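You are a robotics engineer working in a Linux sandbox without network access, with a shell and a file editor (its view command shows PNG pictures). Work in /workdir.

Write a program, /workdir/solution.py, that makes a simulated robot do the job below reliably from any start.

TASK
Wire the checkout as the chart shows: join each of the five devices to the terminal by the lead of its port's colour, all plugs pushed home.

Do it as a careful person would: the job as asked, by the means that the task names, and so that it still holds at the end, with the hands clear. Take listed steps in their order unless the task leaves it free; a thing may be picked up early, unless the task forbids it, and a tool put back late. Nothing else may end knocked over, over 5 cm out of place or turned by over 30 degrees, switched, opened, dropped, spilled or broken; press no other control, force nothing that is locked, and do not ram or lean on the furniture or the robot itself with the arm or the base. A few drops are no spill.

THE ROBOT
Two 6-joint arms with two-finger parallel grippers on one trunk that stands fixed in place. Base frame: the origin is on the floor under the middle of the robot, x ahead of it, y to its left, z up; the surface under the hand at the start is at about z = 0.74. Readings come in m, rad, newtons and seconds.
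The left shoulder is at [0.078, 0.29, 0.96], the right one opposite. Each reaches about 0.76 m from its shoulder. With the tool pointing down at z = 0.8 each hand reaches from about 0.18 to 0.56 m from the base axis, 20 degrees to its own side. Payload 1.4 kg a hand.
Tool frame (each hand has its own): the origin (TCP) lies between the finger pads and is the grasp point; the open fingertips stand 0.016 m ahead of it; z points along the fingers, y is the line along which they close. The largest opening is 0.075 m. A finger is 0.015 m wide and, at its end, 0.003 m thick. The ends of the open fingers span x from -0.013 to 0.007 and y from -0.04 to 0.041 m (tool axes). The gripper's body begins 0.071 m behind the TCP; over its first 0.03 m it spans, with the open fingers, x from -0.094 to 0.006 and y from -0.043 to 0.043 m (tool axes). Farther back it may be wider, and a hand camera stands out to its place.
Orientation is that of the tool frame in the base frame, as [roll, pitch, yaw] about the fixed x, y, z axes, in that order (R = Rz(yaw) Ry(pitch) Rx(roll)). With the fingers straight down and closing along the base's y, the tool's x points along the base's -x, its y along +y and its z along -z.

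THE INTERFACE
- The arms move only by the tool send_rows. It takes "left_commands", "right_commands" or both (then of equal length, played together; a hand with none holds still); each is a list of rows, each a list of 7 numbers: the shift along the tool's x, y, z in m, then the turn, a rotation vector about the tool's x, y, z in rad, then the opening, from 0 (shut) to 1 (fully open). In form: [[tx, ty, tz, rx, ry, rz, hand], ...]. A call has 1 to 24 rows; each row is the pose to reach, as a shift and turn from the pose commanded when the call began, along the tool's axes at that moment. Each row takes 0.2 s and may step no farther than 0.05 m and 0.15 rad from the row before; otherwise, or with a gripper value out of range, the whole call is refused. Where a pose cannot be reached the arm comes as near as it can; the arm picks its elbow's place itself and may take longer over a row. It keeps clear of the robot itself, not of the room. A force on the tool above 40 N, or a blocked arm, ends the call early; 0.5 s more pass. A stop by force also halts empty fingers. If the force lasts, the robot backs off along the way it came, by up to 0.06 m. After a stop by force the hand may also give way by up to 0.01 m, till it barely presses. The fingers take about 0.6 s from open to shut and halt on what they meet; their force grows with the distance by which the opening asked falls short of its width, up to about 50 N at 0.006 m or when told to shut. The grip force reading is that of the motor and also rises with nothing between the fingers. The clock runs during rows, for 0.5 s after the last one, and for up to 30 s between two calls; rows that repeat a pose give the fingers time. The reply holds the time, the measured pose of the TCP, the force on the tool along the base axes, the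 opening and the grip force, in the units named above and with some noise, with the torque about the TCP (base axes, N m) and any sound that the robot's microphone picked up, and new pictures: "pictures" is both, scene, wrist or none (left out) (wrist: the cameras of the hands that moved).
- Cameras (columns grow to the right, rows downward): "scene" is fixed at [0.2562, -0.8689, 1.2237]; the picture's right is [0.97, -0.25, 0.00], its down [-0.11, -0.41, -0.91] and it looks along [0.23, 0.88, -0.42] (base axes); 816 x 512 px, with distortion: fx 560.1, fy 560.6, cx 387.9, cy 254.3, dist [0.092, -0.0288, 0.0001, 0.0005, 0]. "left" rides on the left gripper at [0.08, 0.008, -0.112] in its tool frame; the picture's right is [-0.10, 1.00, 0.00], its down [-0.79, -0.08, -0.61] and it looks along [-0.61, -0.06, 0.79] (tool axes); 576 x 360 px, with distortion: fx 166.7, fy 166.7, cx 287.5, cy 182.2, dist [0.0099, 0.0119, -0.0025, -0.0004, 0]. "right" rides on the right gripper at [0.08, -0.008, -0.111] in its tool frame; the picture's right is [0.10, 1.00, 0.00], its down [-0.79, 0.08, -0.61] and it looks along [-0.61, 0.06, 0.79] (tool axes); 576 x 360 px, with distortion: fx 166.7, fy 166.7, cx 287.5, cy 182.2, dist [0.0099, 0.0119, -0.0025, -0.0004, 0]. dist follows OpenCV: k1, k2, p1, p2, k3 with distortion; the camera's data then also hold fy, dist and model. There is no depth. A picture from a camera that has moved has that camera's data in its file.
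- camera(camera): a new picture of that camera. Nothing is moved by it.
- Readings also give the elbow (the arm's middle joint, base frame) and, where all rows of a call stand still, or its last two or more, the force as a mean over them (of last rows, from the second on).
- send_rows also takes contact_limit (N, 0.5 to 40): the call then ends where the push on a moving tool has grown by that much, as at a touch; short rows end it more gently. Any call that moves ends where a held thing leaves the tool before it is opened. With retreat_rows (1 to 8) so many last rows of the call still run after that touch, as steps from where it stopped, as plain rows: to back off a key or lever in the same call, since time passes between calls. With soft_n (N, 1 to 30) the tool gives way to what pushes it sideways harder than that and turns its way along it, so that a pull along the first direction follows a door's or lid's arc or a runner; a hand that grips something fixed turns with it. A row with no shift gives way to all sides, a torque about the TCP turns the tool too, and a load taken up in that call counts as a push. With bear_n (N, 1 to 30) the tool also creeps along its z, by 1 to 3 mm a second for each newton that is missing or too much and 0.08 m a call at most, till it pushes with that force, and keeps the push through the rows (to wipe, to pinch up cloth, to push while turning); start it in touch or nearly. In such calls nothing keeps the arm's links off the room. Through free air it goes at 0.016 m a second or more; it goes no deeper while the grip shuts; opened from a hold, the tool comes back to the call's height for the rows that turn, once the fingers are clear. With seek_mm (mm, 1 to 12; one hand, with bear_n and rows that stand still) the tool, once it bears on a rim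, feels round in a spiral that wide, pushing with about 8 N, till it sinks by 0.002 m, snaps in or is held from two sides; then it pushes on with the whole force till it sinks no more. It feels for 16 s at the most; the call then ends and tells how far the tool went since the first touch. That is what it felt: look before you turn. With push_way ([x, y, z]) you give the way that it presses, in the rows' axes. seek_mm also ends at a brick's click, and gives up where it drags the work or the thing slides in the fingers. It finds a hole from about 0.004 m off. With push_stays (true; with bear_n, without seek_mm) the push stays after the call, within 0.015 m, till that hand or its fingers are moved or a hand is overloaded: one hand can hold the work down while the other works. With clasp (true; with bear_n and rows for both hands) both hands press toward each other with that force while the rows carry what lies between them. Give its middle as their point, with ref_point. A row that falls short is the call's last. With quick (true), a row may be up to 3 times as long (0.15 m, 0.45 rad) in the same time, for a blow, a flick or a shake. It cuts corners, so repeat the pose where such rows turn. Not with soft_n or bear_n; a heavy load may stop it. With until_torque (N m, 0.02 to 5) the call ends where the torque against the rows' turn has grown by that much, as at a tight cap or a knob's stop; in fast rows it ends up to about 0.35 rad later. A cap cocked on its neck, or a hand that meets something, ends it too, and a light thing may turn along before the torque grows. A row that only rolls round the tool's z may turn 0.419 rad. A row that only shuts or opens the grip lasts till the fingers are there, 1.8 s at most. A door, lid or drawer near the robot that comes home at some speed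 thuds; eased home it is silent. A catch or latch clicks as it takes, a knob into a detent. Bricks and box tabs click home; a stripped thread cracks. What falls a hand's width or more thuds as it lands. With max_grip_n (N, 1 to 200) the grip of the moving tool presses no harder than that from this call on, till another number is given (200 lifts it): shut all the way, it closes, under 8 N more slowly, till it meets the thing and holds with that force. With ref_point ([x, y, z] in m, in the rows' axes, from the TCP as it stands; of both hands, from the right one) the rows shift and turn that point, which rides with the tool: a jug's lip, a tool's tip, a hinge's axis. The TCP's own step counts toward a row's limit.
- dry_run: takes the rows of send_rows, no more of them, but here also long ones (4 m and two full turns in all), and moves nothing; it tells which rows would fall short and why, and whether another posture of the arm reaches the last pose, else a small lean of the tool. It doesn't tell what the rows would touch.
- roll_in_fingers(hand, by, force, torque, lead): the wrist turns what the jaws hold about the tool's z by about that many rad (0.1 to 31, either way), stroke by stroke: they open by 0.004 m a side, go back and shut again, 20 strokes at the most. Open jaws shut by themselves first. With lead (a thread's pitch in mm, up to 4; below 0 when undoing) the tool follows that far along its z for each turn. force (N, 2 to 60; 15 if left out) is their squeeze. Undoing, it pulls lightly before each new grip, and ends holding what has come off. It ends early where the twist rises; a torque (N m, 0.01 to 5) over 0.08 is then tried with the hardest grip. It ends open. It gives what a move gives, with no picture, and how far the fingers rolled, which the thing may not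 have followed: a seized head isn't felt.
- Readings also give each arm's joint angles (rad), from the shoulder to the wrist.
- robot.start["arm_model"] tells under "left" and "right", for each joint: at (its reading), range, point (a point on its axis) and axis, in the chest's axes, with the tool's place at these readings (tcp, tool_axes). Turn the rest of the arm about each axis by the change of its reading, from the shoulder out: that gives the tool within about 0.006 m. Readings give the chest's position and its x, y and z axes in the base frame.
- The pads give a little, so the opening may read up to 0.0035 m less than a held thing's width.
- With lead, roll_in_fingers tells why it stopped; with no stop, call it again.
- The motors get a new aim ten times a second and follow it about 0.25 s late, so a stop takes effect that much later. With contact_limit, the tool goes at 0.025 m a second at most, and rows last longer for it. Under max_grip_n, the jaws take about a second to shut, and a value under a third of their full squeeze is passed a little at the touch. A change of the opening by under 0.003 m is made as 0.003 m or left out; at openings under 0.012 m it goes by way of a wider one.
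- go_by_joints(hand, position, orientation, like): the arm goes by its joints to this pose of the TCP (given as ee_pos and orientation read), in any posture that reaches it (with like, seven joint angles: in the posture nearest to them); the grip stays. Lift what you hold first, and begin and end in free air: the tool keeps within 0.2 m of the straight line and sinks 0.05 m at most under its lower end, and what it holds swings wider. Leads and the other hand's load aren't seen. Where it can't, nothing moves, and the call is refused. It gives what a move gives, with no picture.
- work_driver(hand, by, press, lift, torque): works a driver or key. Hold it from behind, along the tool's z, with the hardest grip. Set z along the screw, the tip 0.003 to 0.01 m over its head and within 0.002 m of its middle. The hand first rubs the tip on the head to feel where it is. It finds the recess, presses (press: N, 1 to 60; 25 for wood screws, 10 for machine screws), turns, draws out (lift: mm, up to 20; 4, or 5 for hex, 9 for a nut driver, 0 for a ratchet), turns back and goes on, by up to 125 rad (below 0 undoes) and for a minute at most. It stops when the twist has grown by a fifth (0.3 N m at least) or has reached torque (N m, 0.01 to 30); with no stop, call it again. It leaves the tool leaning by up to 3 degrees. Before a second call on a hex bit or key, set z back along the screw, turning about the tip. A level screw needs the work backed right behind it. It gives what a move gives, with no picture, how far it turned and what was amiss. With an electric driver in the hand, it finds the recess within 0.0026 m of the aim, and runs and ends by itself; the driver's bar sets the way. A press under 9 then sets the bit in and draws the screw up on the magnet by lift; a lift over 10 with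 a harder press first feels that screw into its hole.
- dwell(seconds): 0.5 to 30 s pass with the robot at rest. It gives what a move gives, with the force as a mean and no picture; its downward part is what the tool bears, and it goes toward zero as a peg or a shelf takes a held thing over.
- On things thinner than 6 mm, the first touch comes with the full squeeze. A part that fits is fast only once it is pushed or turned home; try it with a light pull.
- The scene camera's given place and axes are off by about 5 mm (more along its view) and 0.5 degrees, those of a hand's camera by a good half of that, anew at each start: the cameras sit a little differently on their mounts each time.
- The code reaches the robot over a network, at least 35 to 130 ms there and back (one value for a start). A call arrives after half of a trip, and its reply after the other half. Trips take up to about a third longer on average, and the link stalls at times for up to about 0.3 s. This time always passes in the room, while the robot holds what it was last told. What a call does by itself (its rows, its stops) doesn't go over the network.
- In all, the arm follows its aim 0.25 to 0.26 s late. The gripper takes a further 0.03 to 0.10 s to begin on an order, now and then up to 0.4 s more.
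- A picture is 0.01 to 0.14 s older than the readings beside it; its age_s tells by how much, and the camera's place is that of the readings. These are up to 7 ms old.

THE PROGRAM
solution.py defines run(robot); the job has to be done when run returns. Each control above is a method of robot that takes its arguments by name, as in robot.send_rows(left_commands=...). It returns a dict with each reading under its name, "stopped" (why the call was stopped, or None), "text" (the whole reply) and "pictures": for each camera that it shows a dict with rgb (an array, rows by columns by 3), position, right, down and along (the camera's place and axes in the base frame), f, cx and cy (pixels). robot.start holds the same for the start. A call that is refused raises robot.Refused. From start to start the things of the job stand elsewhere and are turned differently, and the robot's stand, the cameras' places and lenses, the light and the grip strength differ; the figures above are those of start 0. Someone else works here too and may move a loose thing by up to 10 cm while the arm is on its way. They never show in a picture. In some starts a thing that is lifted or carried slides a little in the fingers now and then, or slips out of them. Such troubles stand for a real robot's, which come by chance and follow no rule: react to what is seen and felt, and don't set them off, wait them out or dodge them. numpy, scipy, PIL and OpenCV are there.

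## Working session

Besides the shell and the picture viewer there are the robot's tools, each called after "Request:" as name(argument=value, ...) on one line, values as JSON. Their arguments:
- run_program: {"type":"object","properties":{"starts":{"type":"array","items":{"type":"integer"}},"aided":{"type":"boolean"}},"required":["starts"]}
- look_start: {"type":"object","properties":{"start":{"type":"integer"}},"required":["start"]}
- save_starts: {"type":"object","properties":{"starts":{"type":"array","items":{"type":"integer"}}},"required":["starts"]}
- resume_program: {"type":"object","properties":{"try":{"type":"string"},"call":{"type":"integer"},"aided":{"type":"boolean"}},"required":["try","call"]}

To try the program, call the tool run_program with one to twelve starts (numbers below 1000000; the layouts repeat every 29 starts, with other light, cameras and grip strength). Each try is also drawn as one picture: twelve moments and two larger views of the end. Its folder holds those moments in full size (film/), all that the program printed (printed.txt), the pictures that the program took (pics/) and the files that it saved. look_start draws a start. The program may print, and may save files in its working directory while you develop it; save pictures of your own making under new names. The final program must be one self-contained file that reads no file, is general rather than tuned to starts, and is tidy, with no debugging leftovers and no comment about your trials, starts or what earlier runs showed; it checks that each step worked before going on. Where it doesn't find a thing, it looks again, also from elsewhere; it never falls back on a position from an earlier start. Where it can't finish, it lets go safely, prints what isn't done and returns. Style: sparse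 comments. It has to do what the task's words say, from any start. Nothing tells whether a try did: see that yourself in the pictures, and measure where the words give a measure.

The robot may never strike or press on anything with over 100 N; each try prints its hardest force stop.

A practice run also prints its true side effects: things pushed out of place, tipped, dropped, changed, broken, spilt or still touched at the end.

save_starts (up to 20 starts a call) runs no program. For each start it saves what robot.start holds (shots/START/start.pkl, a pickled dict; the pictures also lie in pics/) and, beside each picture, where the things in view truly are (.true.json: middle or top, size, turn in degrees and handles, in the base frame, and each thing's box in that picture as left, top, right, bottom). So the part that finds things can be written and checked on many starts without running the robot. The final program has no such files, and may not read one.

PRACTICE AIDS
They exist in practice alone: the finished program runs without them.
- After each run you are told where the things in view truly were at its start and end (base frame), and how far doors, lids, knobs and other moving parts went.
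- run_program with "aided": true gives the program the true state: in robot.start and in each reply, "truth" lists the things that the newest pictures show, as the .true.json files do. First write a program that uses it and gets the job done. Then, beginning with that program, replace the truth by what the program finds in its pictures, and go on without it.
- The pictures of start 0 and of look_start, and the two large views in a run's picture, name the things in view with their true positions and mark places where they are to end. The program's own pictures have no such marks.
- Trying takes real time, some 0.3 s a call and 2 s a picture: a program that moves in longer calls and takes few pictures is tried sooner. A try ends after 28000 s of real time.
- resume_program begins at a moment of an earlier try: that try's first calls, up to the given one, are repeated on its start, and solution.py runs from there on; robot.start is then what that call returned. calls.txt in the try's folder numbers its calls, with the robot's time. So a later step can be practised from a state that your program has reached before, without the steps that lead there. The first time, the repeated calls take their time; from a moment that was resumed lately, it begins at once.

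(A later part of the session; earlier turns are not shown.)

View /workdir/tmp/sheet0.png

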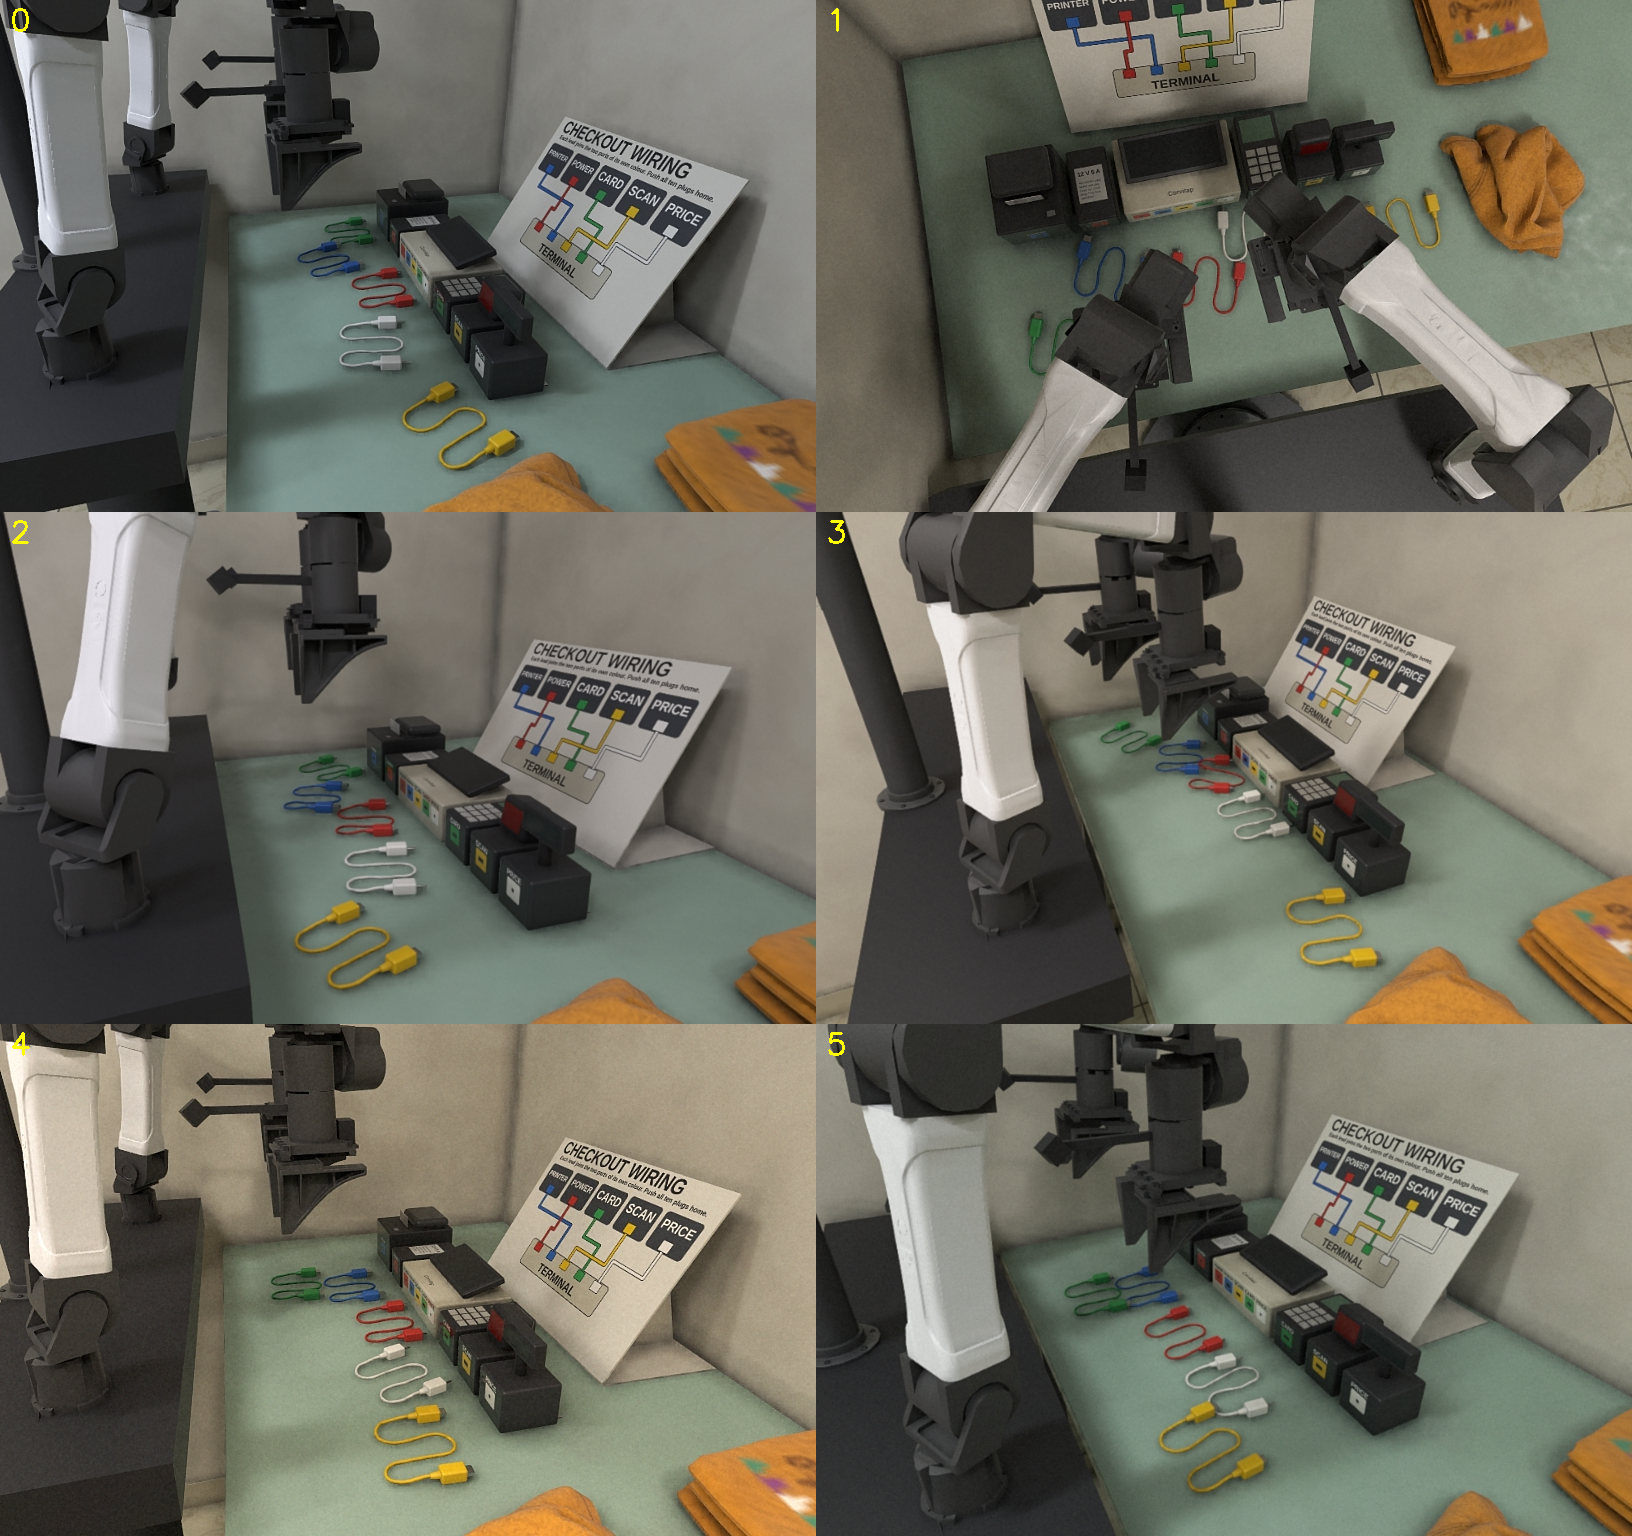

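View /workdir/tmp/sheet1.png

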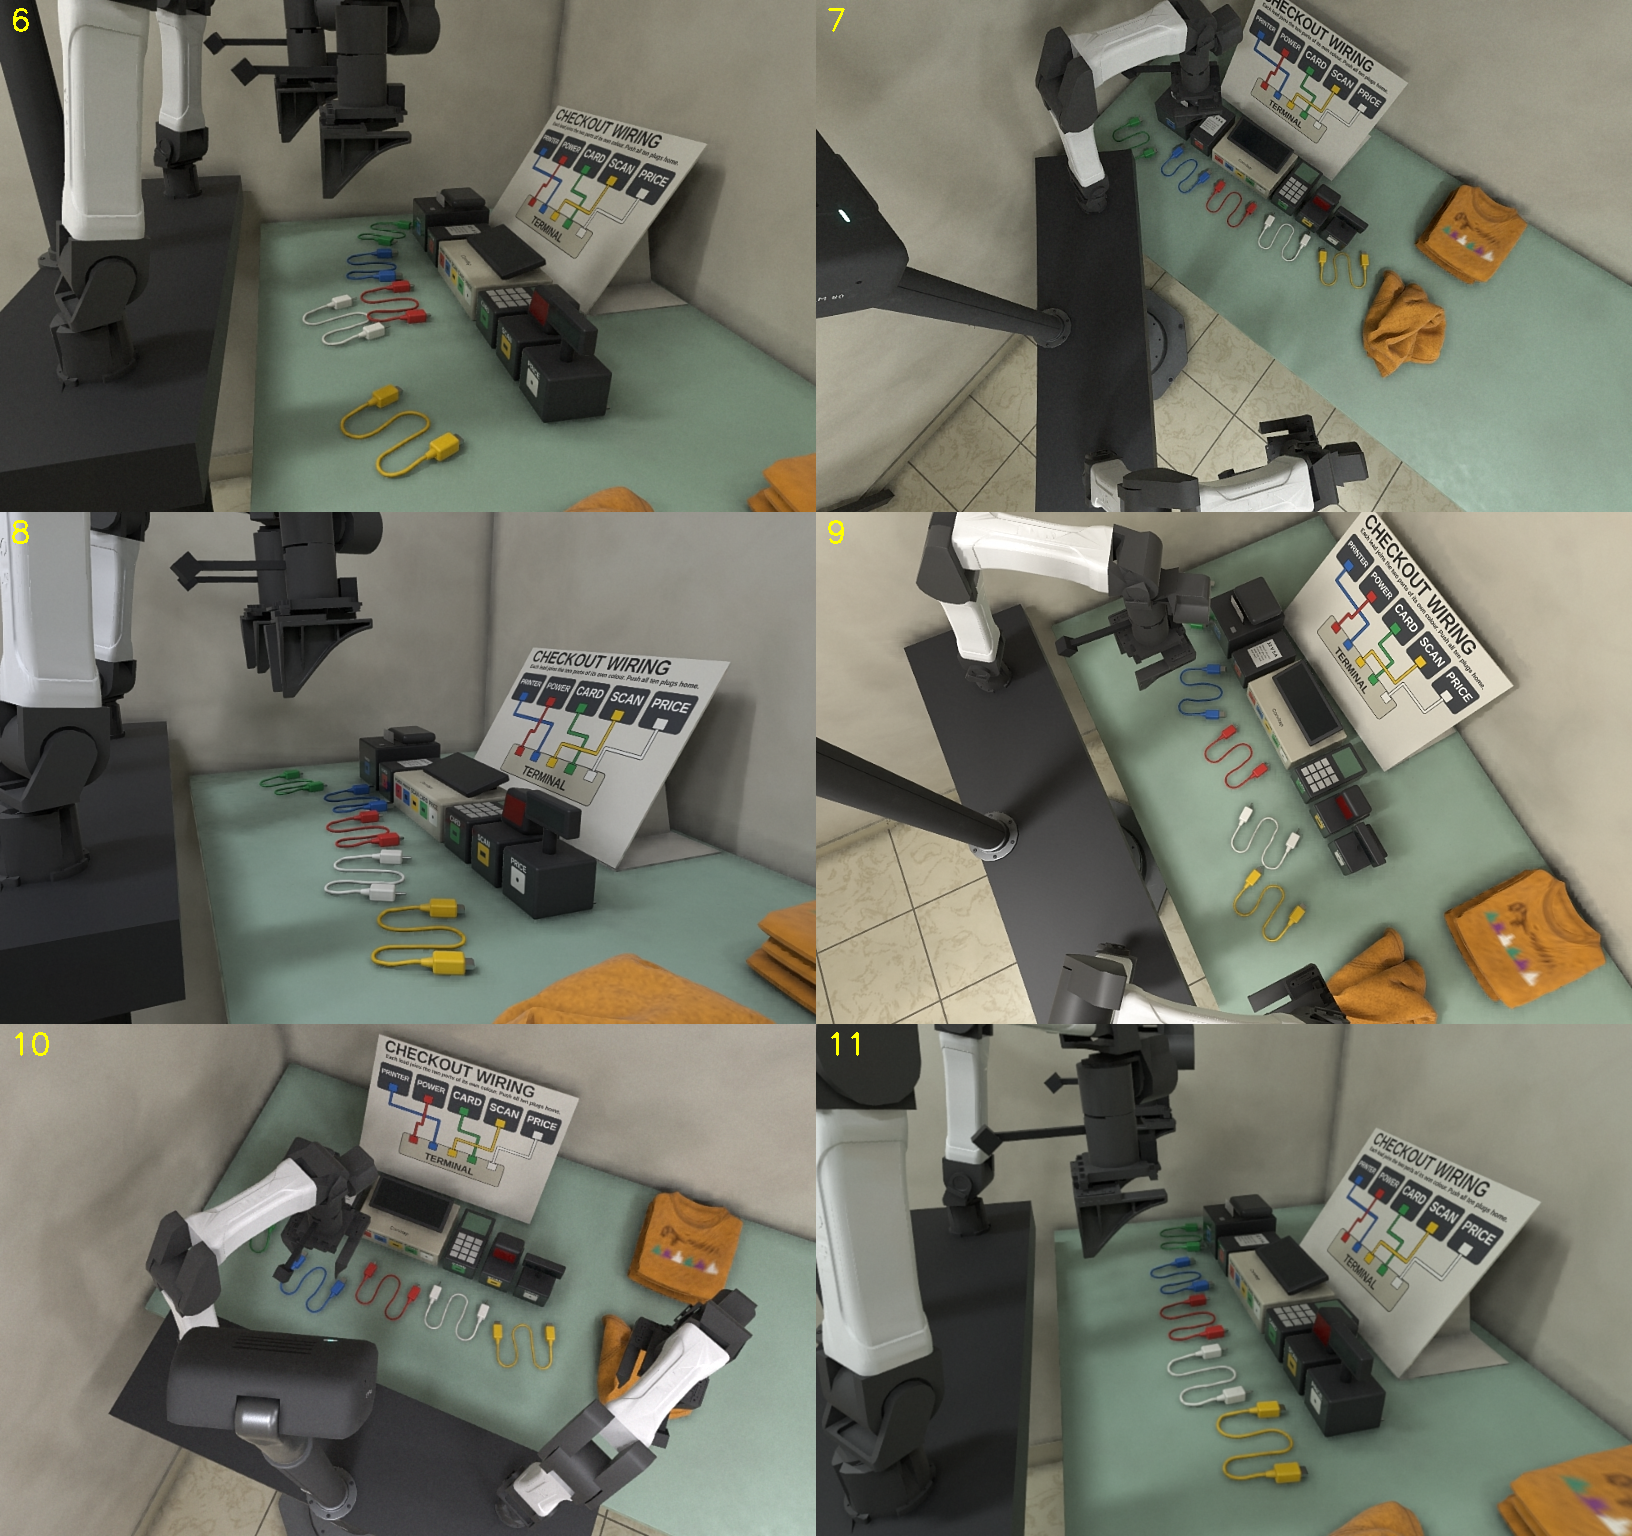

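```bash
cd /workdir; python3 -c "
import cv2, numpy as np
ims=[cv2.resize(cv2.imread(f'shots/{s}/pics/000_scene.png'),(544,341),interpolation=cv2.INTER_AREA) for s in range(12,29)]
for i,im in enumerate(ims): cv2.putText(im,str(12+i),(10,30),0,1,(0,255,255),2)
ims.append(ims[0]*0)
cv2.imwrite('tmp/sheet2.png',np.vstack([np.hstack(ims[3*k:3*k+3]) for k in range(6)]))
import json
for s in range(29):
    th={}
    for c in ['scene','left','right']:
        for t in json.load(open(f'shots/{s}/pics/000_{c}.true.json'))['things']:
            if 'plug' in t['name'] : th[(t['name'][0],tuple(t['centre']))]=t
            elif 'lead' not in t['name']: print('OTHER',t)
    print(s,' '.join(f'{k[0]}({k[1][0]:.2f},{k[1][1]:.2f},{t[\"yaw\"]+90:.0f})' for k,t in sorted(th.items(),key=lambda a:('gbrwy'.index(a[0][0]),-a[0][1][1]))), set(k[1][2] for k in th))
"
```

```text
0 g(0.48,0.31,0) g(0.48,0.20,0) b(0.40,0.18,14) b(0.42,0.08,15) r(0.49,0.04,-1) r(0.49,-0.07,-1) w(0.44,-0.13,-12) w(0.42,-0.24,-12) y(0.47,-0.32,20) y(0.51,-0.42,20) {0.748}
1 g(0.38,0.28,-20) g(0.34,0.18,-20) b(0.49,0.18,-26) b(0.44,0.08,-26) r(0.44,0.03,-21) r(0.40,-0.07,-20) w(0.50,-0.06,-10) w(0.48,-0.17,-10) y(0.45,-0.31,0) y(0.45,-0.42,0) {0.748}
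2 g(0.40,0.40,19) g(0.43,0.30,19) b(0.38,0.23,-22) b(0.34,0.13,-22) r(0.42,0.11,-13) r(0.40,0.01,-13) w(0.40,-0.06,-14) w(0.37,-0.17,-14) y(0.29,-0.20,17) y(0.32,-0.30,17) {0.748}
3 g(0.35,0.33,25) g(0.40,0.23,25) b(0.47,0.18,-23) b(0.43,0.08,-23) r(0.50,0.10,-25) r(0.46,-0.00,-25) w(0.50,-0.05,-1) w(0.49,-0.16,-1) y(0.49,-0.33,-15) y(0.46,-0.43,-15) {0.748}
4 g(0.36,0.22,-5) g(0.35,0.11,-5) b(0.46,0.18,-1) b(0.46,0.08,0) r(0.49,0.02,0) r(0.49,-0.09,0) w(0.45,-0.13,16) w(0.48,-0.23,16) y(0.45,-0.29,-4) y(0.44,-0.40,-3) {0.748}
5 g(0.34,0.21,-3) g(0.34,0.10,-3) b(0.44,0.20,-4) b(0.43,0.09,-4) r(0.42,0.03,4) r(0.43,-0.08,4) w(0.43,-0.12,-7) w(0.42,-0.23,-7) y(0.35,-0.21,5) y(0.35,-0.31,5) {0.748}
6 g(0.52,0.34,-34) g(0.46,0.25,-34) b(0.44,0.18,-8) b(0.43,0.08,-8) r(0.44,0.03,0) r(0.44,-0.08,1) w(0.33,-0.01,19) w(0.37,-0.11,19) y(0.35,-0.26,25) y(0.40,-0.36,25) {0.748}
OTHER {'name': 'wiring chart', 'centre': [0.624, 0.553, 0.873], 'size': [0.42, 0.183, 0.265], 'yaw': -48.0, 'tilt': 0, 'foot_top_z': [0.74, 1.005], 'box': [405, -10, 595, 181]}
OTHER {'name': 'wiring chart', 'centre': [0.624, 0.553, 0.873], 'size': [0.42, 0.183, 0.265], 'yaw': -48.0, 'tilt': 0, 'foot_top_z': [0.74, 1.005], 'box': [274, 153, 526, 326]}
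OTHER {'name': 'wiring chart', 'centre': [0.624, 0.553, 0.873], 'size': [0.42, 0.183, 0.265], 'yaw': -48.0, 'tilt': 0, 'foot_top_z': [0.74, 1.005], 'box': [497, 265, 633, 396]}
7 g(0.16,0.58,18) g(0.20,0.48,18) b(0.28,0.47,38) b(0.35,0.39,38) r(0.39,0.35,46) r(0.46,0.28,47) w(0.51,0.24,53) w(0.60,0.17,53) y(0.63,0.12,77) y(0.74,0.10,81) {0.748}
8 g(0.39,0.34,13) g(0.42,0.24,13) b(0.49,0.19,-2) b(0.49,0.08,-2) r(0.46,0.03,-3) r(0.45,-0.07,-3) w(0.43,-0.14,-26) w(0.39,-0.23,-26) y(0.44,-0.29,-23) y(0.40,-0.39,-23) {0.748}
OTHER {'name': 'orange t-shirt', 'centre': [0.461, -0.558, 0.766], 'corners': [[0.426, -0.669, 0.745], [0.54, -0.62, 0.771], [0.552, -0.459, 0.748], [0.351, -0.524, 0.748]], 'top_z': 0.813, 'own_corners': [[0.468, -0.54, 0.741], [0.41, -0.574, 0.741], [0.374, -0.596, 0.745], [0.534, -0.492, 0.741]], 'lies_open': 0.24, 'neck': [0.346, -0.558, 0.741], 'box': [510, 414, 622, 521]}
OTHER {'name': 'orange t-shirt', 'centre': [0.461, -0.558, 0.766], 'corners': [[0.426, -0.669, 0.745], [0.54, -0.62, 0.771], [0.552, -0.459, 0.748], [0.351, -0.524, 0.748]], 'top_z': 0.813, 'own_corners': [[0.468, -0.54, 0.741], [0.41, -0.574, 0.741], [0.374, -0.596, 0.745], [0.534, -0.492, 0.741]], 'lies_open': 0.24, 'neck': [0.346, -0.558, 0.741], 'box': [-33, 136, 99, 219]}
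OTHER {'name': 'orange t-shirt', 'centre': [0.461, -0.558, 0.766], 'corners': [[0.426, -0.669, 0.745], [0.54, -0.62, 0.771], [0.552, -0.459, 0.748], [0.351, -0.524, 0.748]], 'top_z': 0.813, 'own_corners': [[0.468, -0.54, 0.741], [0.41, -0.574, 0.741], [0.374, -0.596, 0.745], [0.534, -0.492, 0.741]], 'lies_open': 0.24, 'neck': [0.346, -0.558, 0.741], 'box': [203, 123, 283, 207]}
9 g(0.56,0.39,-34) g(0.50,0.30,-34) b(0.49,0.18,-27) b(0.44,0.08,-27) r(0.45,0.03,11) r(0.47,-0.07,12) w(0.40,-0.14,35) w(0.47,-0.23,35) y(0.36,-0.27,25) y(0.40,-0.36,25) {0.748}
OTHER {'name': 'orange t-shirt', 'centre': [0.411, -0.458, 0.766], 'corners': [[0.376, -0.569, 0.745], [0.49, -0.52, 0.771], [0.502, -0.359, 0.748], [0.301, -0.424, 0.748]], 'top_z': 0.813, 'own_corners': [[0.419, -0.44, 0.741], [0.36, -0.474, 0.741], [0.324, -0.496, 0.745], [0.484, -0.392, 0.741]], 'lies_open': 0.24, 'neck': [0.296, -0.458, 0.741], 'box': [597, 290, 693, 396]}
OTHER {'name': 'orange t-shirt', 'centre': [0.411, -0.458, 0.766], 'corners': [[0.376, -0.569, 0.745], [0.49, -0.52, 0.771], [0.502, -0.359, 0.748], [0.301, -0.424, 0.748]], 'top_z': 0.813, 'own_corners': [[0.419, -0.44, 0.741], [0.36, -0.474, 0.741], [0.324, -0.496, 0.745], [0.484, -0.392, 0.741]], 'lies_open': 0.24, 'neck': [0.296, -0.458, 0.741], 'box': [-33, 141, 108, 230]}
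OTHER {'name': 'orange t-shirt', 'centre': [0.411, -0.458, 0.766], 'corners': [[0.376, -0.569, 0.745], [0.49, -0.52, 0.771], [0.502, -0.359, 0.748], [0.301, -0.424, 0.748]], 'top_z': 0.813, 'own_corners': [[0.419, -0.44, 0.741], [0.36, -0.474, 0.741], [0.324, -0.496, 0.745], [0.484, -0.392, 0.741]], 'lies_open': 0.24, 'neck': [0.296, -0.458, 0.741], 'box': [219, 78, 306, 184]}
10 g(0.40,0.48,16) g(0.43,0.38,16) b(0.37,0.28,-13) b(0.34,0.18,-13) r(0.41,0.13,-7) r(0.40,0.02,-7) w(0.42,-0.02,0) w(0.42,-0.13,0) y(0.38,-0.17,21) y(0.42,-0.27,21) {0.748}
11 g(0.51,0.46,-11) g(0.49,0.35,-11) b(0.45,0.29,6) b(0.47,0.18,6) r(0.45,0.13,2) r(0.45,0.02,2) w(0.43,-0.03,2) w(0.43,-0.14,2) y(0.47,-0.18,-8) y(0.45,-0.28,-8) {0.748}
12 g(0.39,0.34,-12) g(0.37,0.24,-12) b(0.44,0.19,-4) b(0.43,0.08,-4) r(0.47,0.03,-6) r(0.46,-0.07,-6) w(0.43,-0.12,9) w(0.45,-0.23,15) y(0.35,-0.18,26) y(0.39,-0.28,26) {0.748}
13 g(0.37,0.28,-7) g(0.35,0.17,-7) b(0.46,0.19,-9) b(0.44,0.09,-9) r(0.43,0.03,11) r(0.45,-0.08,11) w(0.47,-0.14,-21) w(0.43,-0.24,-21) y(0.46,-0.34,37) y(0.52,-0.43,37) {0.748}
14 g(0.47,0.39,9) g(0.49,0.28,10) b(0.42,0.18,24) b(0.47,0.08,24) r(0.42,0.04,0) r(0.42,-0.07,0) w(0.44,-0.12,-4) w(0.44,-0.23,-4) y(0.43,-0.27,-4) y(0.42,-0.38,-4) {0.748}
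15 g(0.37,0.21,-14) g(0.34,0.10,-14) b(0.46,0.19,-4) b(0.45,0.09,-4) r(0.50,0.04,-4) r(0.49,-0.07,-4) w(0.34,-0.04,36) w(0.41,-0.12,36) y(0.33,-0.21,16) y(0.36,-0.31,16) {0.748}
16 g(0.55,0.43,-39) g(0.48,0.34,-39) b(0.41,0.13,-34) b(0.35,0.04,-34) r(0.49,0.13,-5) r(0.48,0.03,-5) w(0.47,-0.02,-5) w(0.46,-0.13,-5) y(0.35,-0.22,29) y(0.40,-0.32,29) {0.748}
17 g(0.48,0.35,-2) g(0.47,0.24,-2) b(0.46,0.18,-27) b(0.41,0.08,-26) r(0.45,0.03,-17) r(0.42,-0.07,-17) w(0.49,-0.12,-5) w(0.48,-0.23,-5) y(0.32,-0.23,15) y(0.35,-0.34,15) {0.748}
18 g(0.42,0.30,56) g(0.50,0.20,31) b(0.43,0.18,29) b(0.48,0.09,29) r(0.48,0.03,-19) r(0.44,-0.07,-19) w(0.44,-0.13,-19) w(0.40,-0.23,-19) y(0.47,-0.28,25) y(0.52,-0.38,25) {0.748}
19 g(0.36,0.26,-9) g(0.35,0.15,-9) b(0.37,0.08,-7) b(0.36,-0.02,-7) r(0.47,0.10,4) r(0.47,-0.01,4) w(0.47,-0.17,13) w(0.49,-0.28,13) y(0.36,-0.26,9) y(0.38,-0.36,9) {0.748}
20 g(0.45,0.33,17) g(0.48,0.23,17) b(0.40,0.09,-25) b(0.35,-0.00,-25) r(0.49,0.03,2) r(0.50,-0.08,2) w(0.47,-0.12,-19) w(0.44,-0.23,-19) y(0.41,-0.30,37) y(0.48,-0.39,37) {0.748}
21 g(0.41,0.47,-26) g(0.36,0.37,-26) b(0.42,0.29,9) b(0.44,0.18,9) r(0.36,0.15,12) r(0.39,0.05,12) w(0.37,-0.04,22) w(0.41,-0.14,22) y(0.27,-0.13,20) y(0.31,-0.23,20) {0.748}
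OTHER {'name': 'orange t-shirt', 'centre': [0.461, -0.458, 0.766], 'corners': [[0.426, -0.569, 0.745], [0.54, -0.52, 0.771], [0.552, -0.359, 0.748], [0.351, -0.424, 0.748]], 'top_z': 0.813, 'own_corners': [[0.469, -0.44, 0.741], [0.41, -0.474, 0.741], [0.374, -0.496, 0.745], [0.534, -0.392, 0.741]], 'lies_open': 0.24, 'neck': [0.346, -0.458, 0.741], 'box': [636, 412, 822, 526]}
OTHER {'name': 'orange t-shirt', 'centre': [0.461, -0.458, 0.766], 'corners': [[0.426, -0.569, 0.745], [0.54, -0.52, 0.771], [0.552, -0.359, 0.748], [0.351, -0.424, 0.748]], 'top_z': 0.813, 'own_corners': [[0.469, -0.44, 0.741], [0.41, -0.474, 0.741], [0.374, -0.496, 0.745], [0.534, -0.392, 0.741]], 'lies_open': 0.24, 'neck': [0.346, -0.458, 0.741], 'box': [-35, 114, 119, 207]}
OTHER {'name': 'orange t-shirt', 'centre': [0.461, -0.458, 0.766], 'corners': [[0.426, -0.569, 0.745], [0.54, -0.52, 0.771], [0.552, -0.359, 0.748], [0.351, -0.424, 0.748]], 'top_z': 0.813, 'own_corners': [[0.469, -0.44, 0.741], [0.41, -0.474, 0.741], [0.374, -0.496, 0.745], [0.534, -0.392, 0.741]], 'lies_open': 0.24, 'neck': [0.346, -0.458, 0.741], 'box': [217, 110, 295, 203]}
22 g(0.45,0.45,-15) g(0.42,0.35,-15) b(0.47,0.28,-18) b(0.44,0.17,-18) r(0.48,0.13,0) r(0.48,0.03,0) w(0.46,-0.03,-20) w(0.43,-0.13,-20) y(0.41,-0.21,22) y(0.46,-0.31,22) {0.748}
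23 g(0.46,0.42,-33) g(0.40,0.33,-33) b(0.38,0.23,22) b(0.42,0.13,22) r(0.39,0.08,7) r(0.40,-0.03,7) w(0.40,-0.09,-24) w(0.36,-0.19,-24) y(0.41,-0.24,-13) y(0.38,-0.35,-13) {0.748}
OTHER {'name': 'wiring chart', 'centre': [0.584, 0.541, 0.873], 'size': [0.42, 0.183, 0.265], 'yaw': -46.0, 'tilt': 0, 'foot_top_z': [0.74, 1.005], 'box': [488, 107, 713, 342]}
OTHER {'name': 'wiring chart', 'centre': [0.584, 0.541, 0.873], 'size': [0.42, 0.183, 0.265], 'yaw': -46.0, 'tilt': 0, 'foot_top_z': [0.74, 1.005], 'box': [293, 144, 612, 343]}
OTHER {'name': 'wiring chart', 'centre': [0.584, 0.541, 0.873], 'size': [0.42, 0.183, 0.265], 'yaw': -46.0, 'tilt': 0, 'foot_top_z': [0.74, 1.005], 'box': [545, 242, 621, 341]}
24 g(0.10,0.58,51) g(0.19,0.52,51) b(0.24,0.43,41) b(0.31,0.35,41) r(0.30,0.28,56) r(0.40,0.22,56) w(0.45,0.20,61) w(0.55,0.15,61) y(0.50,0.05,16) y(0.53,-0.05,16) {0.748}
25 g(0.32,0.23,-15) g(0.29,0.12,-15) b(0.41,0.20,-1) b(0.41,0.09,-1) r(0.36,0.04,12) r(0.38,-0.06,12) w(0.29,-0.06,35) w(0.35,-0.15,35) y(0.37,-0.30,28) y(0.42,-0.40,28) {0.748}
26 g(0.49,0.39,4) g(0.50,0.28,4) b(0.47,0.18,-9) b(0.46,0.07,-9) r(0.44,0.03,11) r(0.46,-0.08,11) w(0.34,-0.05,22) w(0.38,-0.15,22) y(0.47,-0.29,-28) y(0.42,-0.39,-28) {0.748}
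27 g(0.37,0.24,-15) g(0.35,0.14,-15) b(0.47,0.20,-1) b(0.47,0.09,-1) r(0.42,0.03,-1) r(0.41,-0.07,0) w(0.46,-0.12,14) w(0.48,-0.23,14) y(0.48,-0.31,-31) y(0.42,-0.41,-31) {0.748}
28 g(0.37,0.37,-36) g(0.30,0.28,-36) b(0.41,0.28,19) b(0.45,0.18,20) r(0.46,0.13,-3) r(0.45,0.02,-3) w(0.40,-0.03,1) w(0.40,-0.13,1) y(0.42,-0.19,4) y(0.42,-0.30,4) {0.748}
```

View /workdir/tmp/sheet2.png

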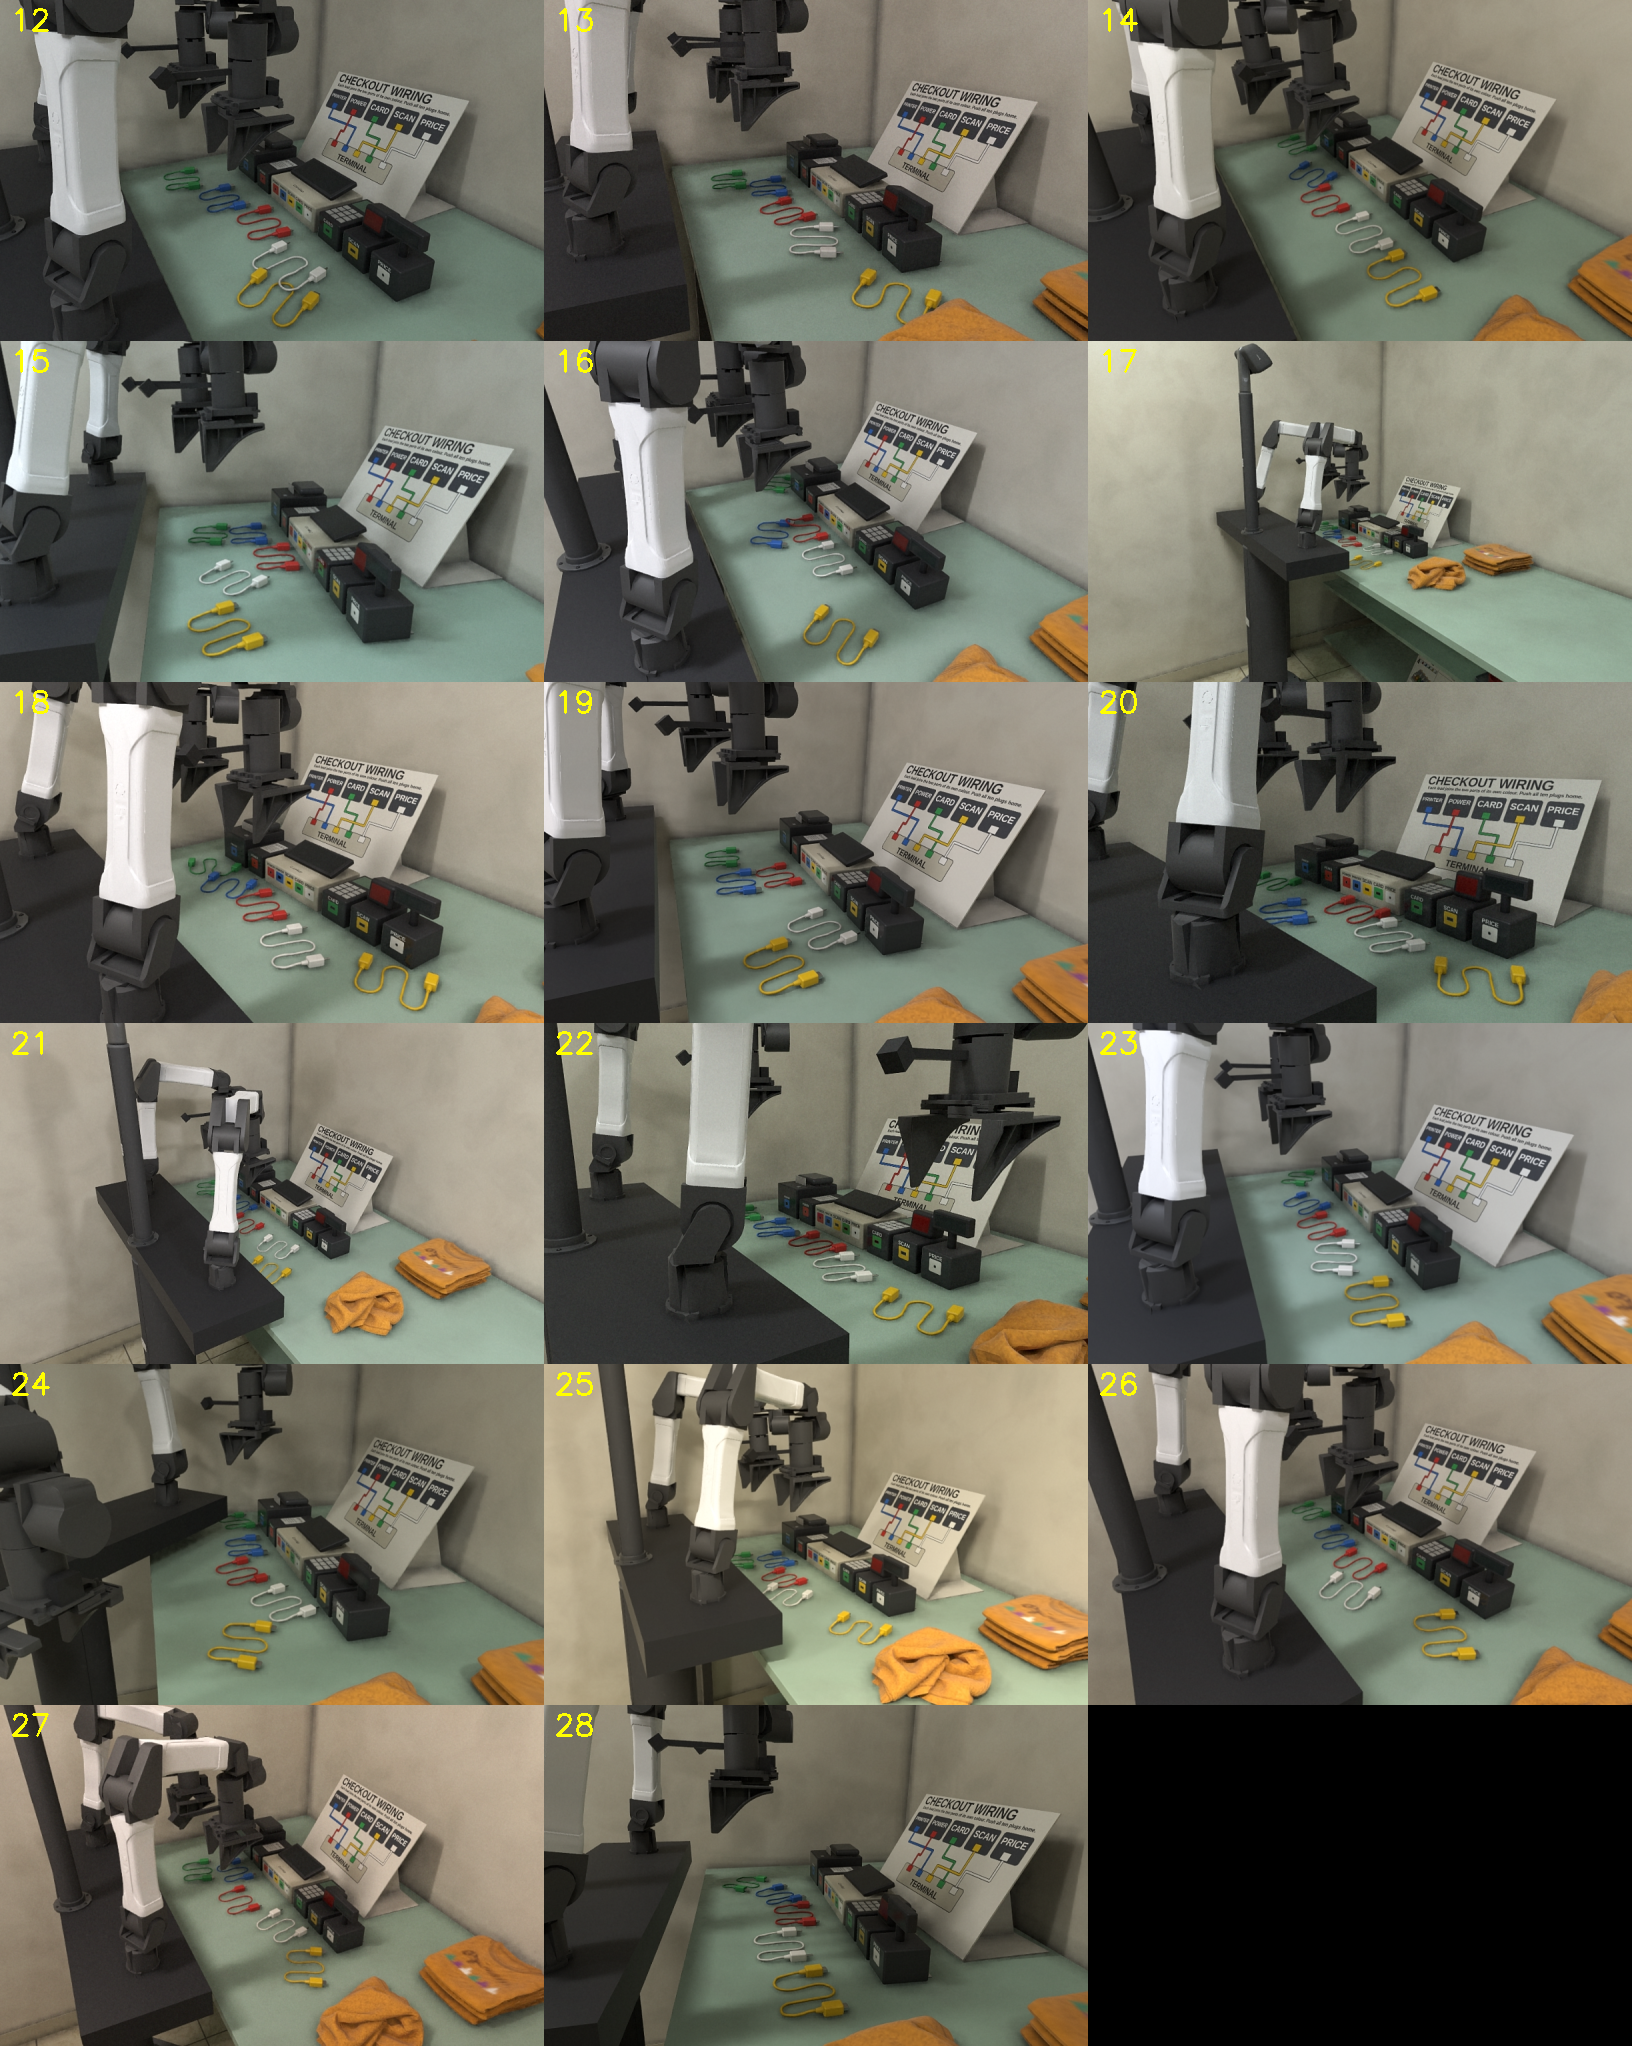

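```bash
mkdir -p /workdir/dev; cd /workdir; cat > dev/base.py <<'EOF'
import numpy as np, cv2, pickle, time
from scipy.spatial.transform import Rotation as Rot

def rotm(rpy): return Rot.from_euler('xyz', rpy).as_matrix()
def toolR(yaw, tilt):
    return Rot.from_euler('z', yaw).as_matrix() @ Rot.from_euler('y', -tilt).as_matrix() @ np.diag([-1., 1., -1.])
LOG = []
class Arm:
    def __init__(s, robot, name):
        s.robot, s.name = robot, name
        s.take(robot.start); s.grip = 1.0
    def take(s, r):
        s.r = r
        s.p = np.array(r[s.name + '_ee_pos']); s.R = rotm(r[s.name + '_orientation'])
        LOG.append(r)
    def send(s, rows, **k):
        r = s.robot.send_rows(**{s.name + '_commands': [list(map(float, x)) for x in rows]}, **k)
        s.take(r)
        if r['stopped']: print('stopped', r['stopped'])
        return r
    def move(s, p, R, grip=None, step=0.04, hold=1, **k):
        if grip is not None: s.grip = grip
        d = s.R.T @ (np.array(p) - s.p); w = Rot.from_matrix(s.R.T @ R).as_rotvec()
        n = int(max(1, np.ceil(np.linalg.norm(d) / step), np.ceil(np.linalg.norm(w) / 0.13)))
        rows = [[*(d * i / n), *(w * i / n), s.grip] for i in range(1, n + 1)]
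        rows += [rows[-1]] * hold
        return s.send(rows, **k)
    def show(s, tag=''):
        print(tag, s.name, np.round(s.p, 4), np.round(s.r[s.name + '_orientation'], 3), s.r[s.name + '_force'], s.r[s.name + '_opening'], s.r[s.name + '_joint angles'])
def dump():
    pickle.dump(LOG, open('log.pkl', 'wb'))
EOF
cat dev/base.py > solution.py; cat >> solution.py <<'EOF'
def run(robot):
    L, R = Arm(robot, 'left'), Arm(robot, 'right')
    L.move([0.3, 0.35, 0.99], toolR(0, 0))
    for p, yaw, tilt in [([0.40, -0.15, 0.90], 0, 0.5), ([0.46, -0.2, 0.81], 0, 0.5), ([0.50, -0.2, 0.80], 0, 0.5), ([0.50, -0.1, 0.80], 0, 0.5), ([0.50, 0.0, 0.80], 0, 0.5), ([0.45, 0.0, 0.80], 0, 0.0), ([0.40, -0.15, 0.90], 0, 0.0)]:
        R.move(p, toolR(yaw, tilt))
        R.show('a')
        r = R.move(p, toolR(yaw, tilt), pictures='both')
        R.show('b')
    print(r['text'])
    R.move([0.3, -0.35, 0.99], toolR(0, 0))
    for p, yaw, tilt in [([0.40, 0.15, 0.90], 0, 0.5), ([0.46, 0.2, 0.81], 0, 0.5), ([0.50, 0.2, 0.80], 0, 0.5), ([0.50, 0.1, 0.80], 0, 0.5), ([0.50, 0.0, 0.80], 0, 0.5), ([0.40, 0.15, 0.90], 0, 0.0)]:
        L.move(p, toolR(yaw, tilt))
        L.show('a')
        r = L.move(p, toolR(yaw, tilt), pictures='wrist')
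        L.show('b')
    dump()
EOF
```

```text
(no output)
```

Request:
run_program(starts=[0], aided=true)

```text
start 0: the program ran to its end; ended at 36 s after 28 calls; force stops 0; side effects: none; picture: runs/004_start0/film.png
truly, at the start (base frame, m): blue lead middle [0.376, 0.122, 0.743]; blue plug middle [0.398, 0.183, 0.748], turned -76.0 degrees; blue plug middle [0.425, 0.079, 0.748], turned -75.0 degrees; red lead middle [0.451, -0.019, 0.743]; red plug middle [0.487, 0.035, 0.748], turned -91.0 degrees; red plug middle [0.486, -0.073, 0.748], turned -91.0 degrees; green lead middle [0.443, 0.257, 0.743]; green plug middle [0.478, 0.31, 0.748], turned -90.0 degrees; green plug middle [0.477, 0.202, 0.748], turned -90.0 degrees; yellow lead middle [0.455, -0.379, 0.743]; yellow plug middle [0.469, -0.317, 0.748], turned -70.0 degrees; yellow plug middle [0.506, -0.418, 0.748], turned -70.0 degrees; white lead middle [0.396, -0.177, 0.743]; white plug middle [0.443, -0.132, 0.748], turned -102.0 degrees; white plug middle [0.421, -0.238, 0.748], turned -102.0 degrees
truly, at the end (base frame, m): blue lead middle [0.376, 0.122, 0.743]; blue plug middle [0.398, 0.183, 0.748], turned -76.0 degrees; blue plug middle [0.425, 0.079, 0.748], turned -75.0 degrees; red lead middle [0.451, -0.019, 0.743]; red plug middle [0.487, 0.035, 0.748], turned -91.0 degrees; red plug middle [0.486, -0.073, 0.748], turned -91.0 degrees; green lead middle [0.443, 0.257, 0.743]; green plug middle [0.478, 0.31, 0.748], turned -90.0 degrees; green plug middle [0.477, 0.202, 0.748], turned -90.0 degrees; yellow lead middle [0.455, -0.379, 0.743]; yellow plug middle [0.469, -0.317, 0.748], turned -70.0 degrees; yellow plug middle [0.506, -0.418, 0.748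], turned -70.0 degrees; white lead middle [0.396, -0.177, 0.743]; white plug middle [0.443, -0.132, 0.748], turned -102.0 degrees; white plug middle [0.421, -0.238, 0.748], turned -102.0 degrees; orange t-shirt middle [0.461, -0.558, 0.766], its own corners (two of the hem, then the upper outer ends) [[0.468, -0.54, 0.741], [0.41, -0.574, 0.741], [0.374, -0.596, 0.745], [0.534, -0.492, 0.741]], the middle of its top edge [0.346, -0.558, 0.741], 24% lying open
 -0.1537  0.8985] [-3.119 -0.045  3.14 ] [9.0, 4.4, 1.5] 0.0751 [0.368, 0.613, 0.0, 1.356, 1.223, 1.576, 0.368]
b right [ 0.4043 -0.1494  0.9014] [ 3.138  0.016 -3.14 ] [7.4, 2.5, 0.7] 0.0751 [0.37, 0.574, 0.0, 1.393, 1.159, 1.573, 0.37]
t: 18.9
left_ee_pos: [0.2997, 0.3491, 0.9906]
left_orientation: [3.137, -0.002, -3.138]
left_force: [-0.3, -0.8, 0.0]
left_wrist_torque: [0.03, 0.03, 0.04]
left_opening: 0.0751
left_gripper_force: 0.0
left_joint angles: [-0.169, 0.061, 0.0, 1.719, 1.361, 1.576, -0.166]
left_elbow: [0.0961, 0.3058, 1.2229]
right_ee_pos: [0.4043, -0.1494, 0.9014]
right_orientation: [3.138, 0.016, -3.14]
right_force: [7.4, 2.5, 0.7]
right_wrist_torque: [-0.08, 0.04, 0.0]
right_opening: 0.0751
right_gripper_force: 0.1
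right_joint angles: [0.37, 0.574, 0.0, 1.393, 1.159, 1.573, 0.37]
right_elbow: [0.212, -0.2409, 1.182]
right joints allow a turn about the tool's z of: [1.745, -2.443]
chest position: [0.0001, 0.0, 0.96]
chest axes: [[1.0, 0.0, 0.0], [0.0, 1.0, 0.0], [0.0, 0.0, 1.0]]
a left [0.399  0.1511 0.9043] [-3.124  0.506  3.136] [-0.3, 0.8, 1.9] 0.0751 [0.457, 0.15, 0.0, 2.0, 0.522, 1.768, 0.4]
b left [0.398  0.1513 0.896 ] [ 3.133  0.494 -3.14 ] [-2.9, 3.8, -0.6] 0.0751 [0.466, 0.176, 0.0, 2.0, 0.522, 1.794, 0.421]
a left [0.4562 0.1986 0.8114] [ 3.13   0.497 -3.141] [-4.8, 1.0, 1.1] 0.0751 [0.283, 0.454, 0.0, 2.009, 0.202, 1.717, 0.25]
b left [0.4609 0.2008 0.8092] [3.138 0.494 3.142] [-3.9, 0.2, 1.0] 0.0751 [0.269, 0.471, 0.0, 1.993, 0.199, 1.702, 0.239]
a left [0.5029 0.1986 0.8016] [-3.13   0.515 -3.14 ] [-4.9, 0.3, 1.2] 0.0751 [0.244, 0.602, 0.0, 1.822, 0.215, 1.681, 0.216]
b left [0.5019 0.1988 0.8008] [-3.133  0.508 -3.14 ] [-5.5, 1.6, 1.0] 0.0751 [0.244, 0.604, 0.0, 1.819, 0.222, 1.681, 0.216]
a left [0.501  0.1023 0.7996] [3.14  0.494 3.136] [-4.4, 3.7, 0.1] 0.0751 [0.457, 0.726, 0.0, 1.599, 0.367, 1.782, 0.405]
b left [0.5015 0.1013 0.8001] [-3.14   0.496  3.142] [-1.2, 1.2, 0.3] 0.0751 [0.459, 0.726, 0.0, 1.597, 0.367, 1.782, 0.41]
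a left [ 0.4994 -0.001   0.8   ] [-3.138  0.501 -3.138] [-6.3, 6.0, 0.6] 0.0751 [0.648, 0.927, 0.0, 1.223, 0.578, 1.864, 0.588]
b left [ 0.5004 -0.0013  0.8002] [-3.138  0.503 -3.136] [-6.4, 4.1, 0.5] 0.0751 [0.646, 0.93, 0.0, 1.216, 0.581, 1.864, 0.588]
a left [0.4024 0.1461 0.8949] [ 3.117 -0.005 -3.133] [6.4, -3.5, 0.5] 0.0751 [0.386, 0.606, 0.0, 1.372, 1.176, 1.592, 0.394]
b left [0.3971 0.1508 0.9013] [-3.142 -0.007  3.135] [3.5, -2.2, 0.2] 0.0751 [0.372, 0.569, 0.0, 1.407, 1.173, 1.569, 0.365]
```

```bash
cd /workdir; ls -R runs/004_start0 | head -80; cat runs/004_start0/calls.txt | head -8; head -20 runs/004_start0/printed.txt
```

```text
runs/004_start0:
calls.txt
film
film.png
log.pkl
pics
printed.txt
solution.py

runs/004_start0/film:
00_0s.png
01_5s.png
02_7s.png
03_9s.png
04_11s.png
05_14s.png
06_16s.png
07_19s.png
08_24s.png
09_30s.png
10_35s.png
11_36s.png

runs/004_start0/pics:
000_left.json
000_left.png
000_right.json
000_right.png
000_scene.json
000_scene.png
003_right.json
003_right.png
003_scene.json
003_scene.png
005_right.json
005_right.png
005_scene.json
005_scene.png
007_right.json
007_right.png
007_scene.json
007_scene.png
009_right.json
009_right.png
009_scene.json
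009_scene.png
011_right.json
011_right.png
011_scene.json
011_scene.png
013_right.json
013_right.png
013_scene.json
013_scene.png
015_right.json
015_right.png
015_scene.json
015_scene.png
018_left.json
018_left.png
021_left.json
021_left.png
023_left.json
023_left.png
026_left.json
026_left.png
028_left.json
028_left.png
031_left.json
031_left.png
1 2.0 s send_rows
2 3.5 s send_rows
3 4.5 s send_rows
4 5.9 s send_rows
5 6.9 s send_rows
6 7.9 s send_rows
7 8.8 s send_rows
8 10.2 s send_rows
a right [ 0.401  -0.1482  0.9079] [3.128 0.506 3.126] [1.0, -0.8, 2.1] 0.0751 [0.466, 0.161, 0.0, 1.974, 0.545, 1.784, 0.428]
b right [ 0.3999 -0.1506  0.8985] [ 3.14   0.497 -3.14 ] [2.7, 2.1, 1.4] 0.0751 [0.463, 0.173, 0.0, 1.993, 0.524, 1.784, 0.412]
a right [ 0.4536 -0.2023  0.8044] [-3.12   0.49  -3.128] [-4.2, -1.3, 0.9] 0.0751 [0.278, 0.464, 0.0, 2.026, 0.178, 1.714, 0.232]
b right [ 0.4627 -0.2003  0.81  ] [-3.141  0.51  -3.137] [-4.4, -0.8, 0.5] 0.0751 [0.271, 0.466, 0.0, 2.002, 0.18, 1.7, 0.234]
a right [ 0.5014 -0.1983  0.8016] [3.131 0.506 3.133] [-5.9, -0.6, 0.1] 0.0751 [0.246, 0.602, 0.0, 1.819, 0.227, 1.684, 0.223]
b right [ 0.4997 -0.1994  0.7997] [3.14  0.498 3.142] [-4.8, -0.2, 1.6] 0.0751 [0.246, 0.606, 0.0, 1.817, 0.234, 1.684, 0.216]
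a right [ 0.5003 -0.1023  0.7997] [ 3.136  0.497 -3.136] [-5.4, -3.5, 0.3] 0.0751 [0.457, 0.719, 0.0, 1.613, 0.353, 1.777, 0.403]
b right [ 0.5007 -0.1016  0.7998] [3.138 0.499 3.142] [-4.6, -3.6, 0.0] 0.0751 [0.459, 0.721, 0.0, 1.607, 0.356, 1.782, 0.41]
a right [0.5021 0.001  0.8016] [-3.138  0.501 -3.14 ] [-6.9, -6.7, 0.0] 0.0751 [0.644, 0.937, 0.0, 1.196, 0.599, 1.866, 0.583]
b right [0.5021 0.0015 0.8017] [-3.14   0.501  3.141] [-0.7, -0.2, 1.5] 0.0751 [0.646, 0.937, 0.0, 1.194, 0.599, 1.866, 0.585]
a right [0.4489 0.002  0.8026] [-3.142  0.017  3.138] [-13.0, -8.5, 0.0] 0.0751 [0.613, 1.269, 0.0, 0.52, 1.339, 1.581, 0.614]
b right [0.452  0.0013 0.7935] [3.141 0.007 3.138] [-9.2, -4.9, -0.1] 0.0751 [0.606, 1.335, 0.0, 0.426, 1.375, 1.574, 0.609]
a right [ 0.3975 -0.1537  0.8985] [-3.119 -0.045  3.14 ] [9.0, 4.4, 1.5] 0.0751 [0.368, 0.613, 0.0, 1.356, 1.223, 1.576, 0.368]
b right [ 0.4043 -0.1494  0.9014] [ 3.138  0.016 -3.14 ] [7.4, 2.5, 0.7] 0.0751 [0.37, 0.574, 0.0, 1.393, 1.159, 1.573, 0.37]
t: 18.9
left_ee_pos: [0.2997, 0.3491, 0.9906]
left_orientation: [3.137, -0.002, -3.138]
left_force: [-0.3, -0.8, 0.0]
left_wrist_torque: [0.03, 0.03, 0.04]
left_opening: 0.0751
```

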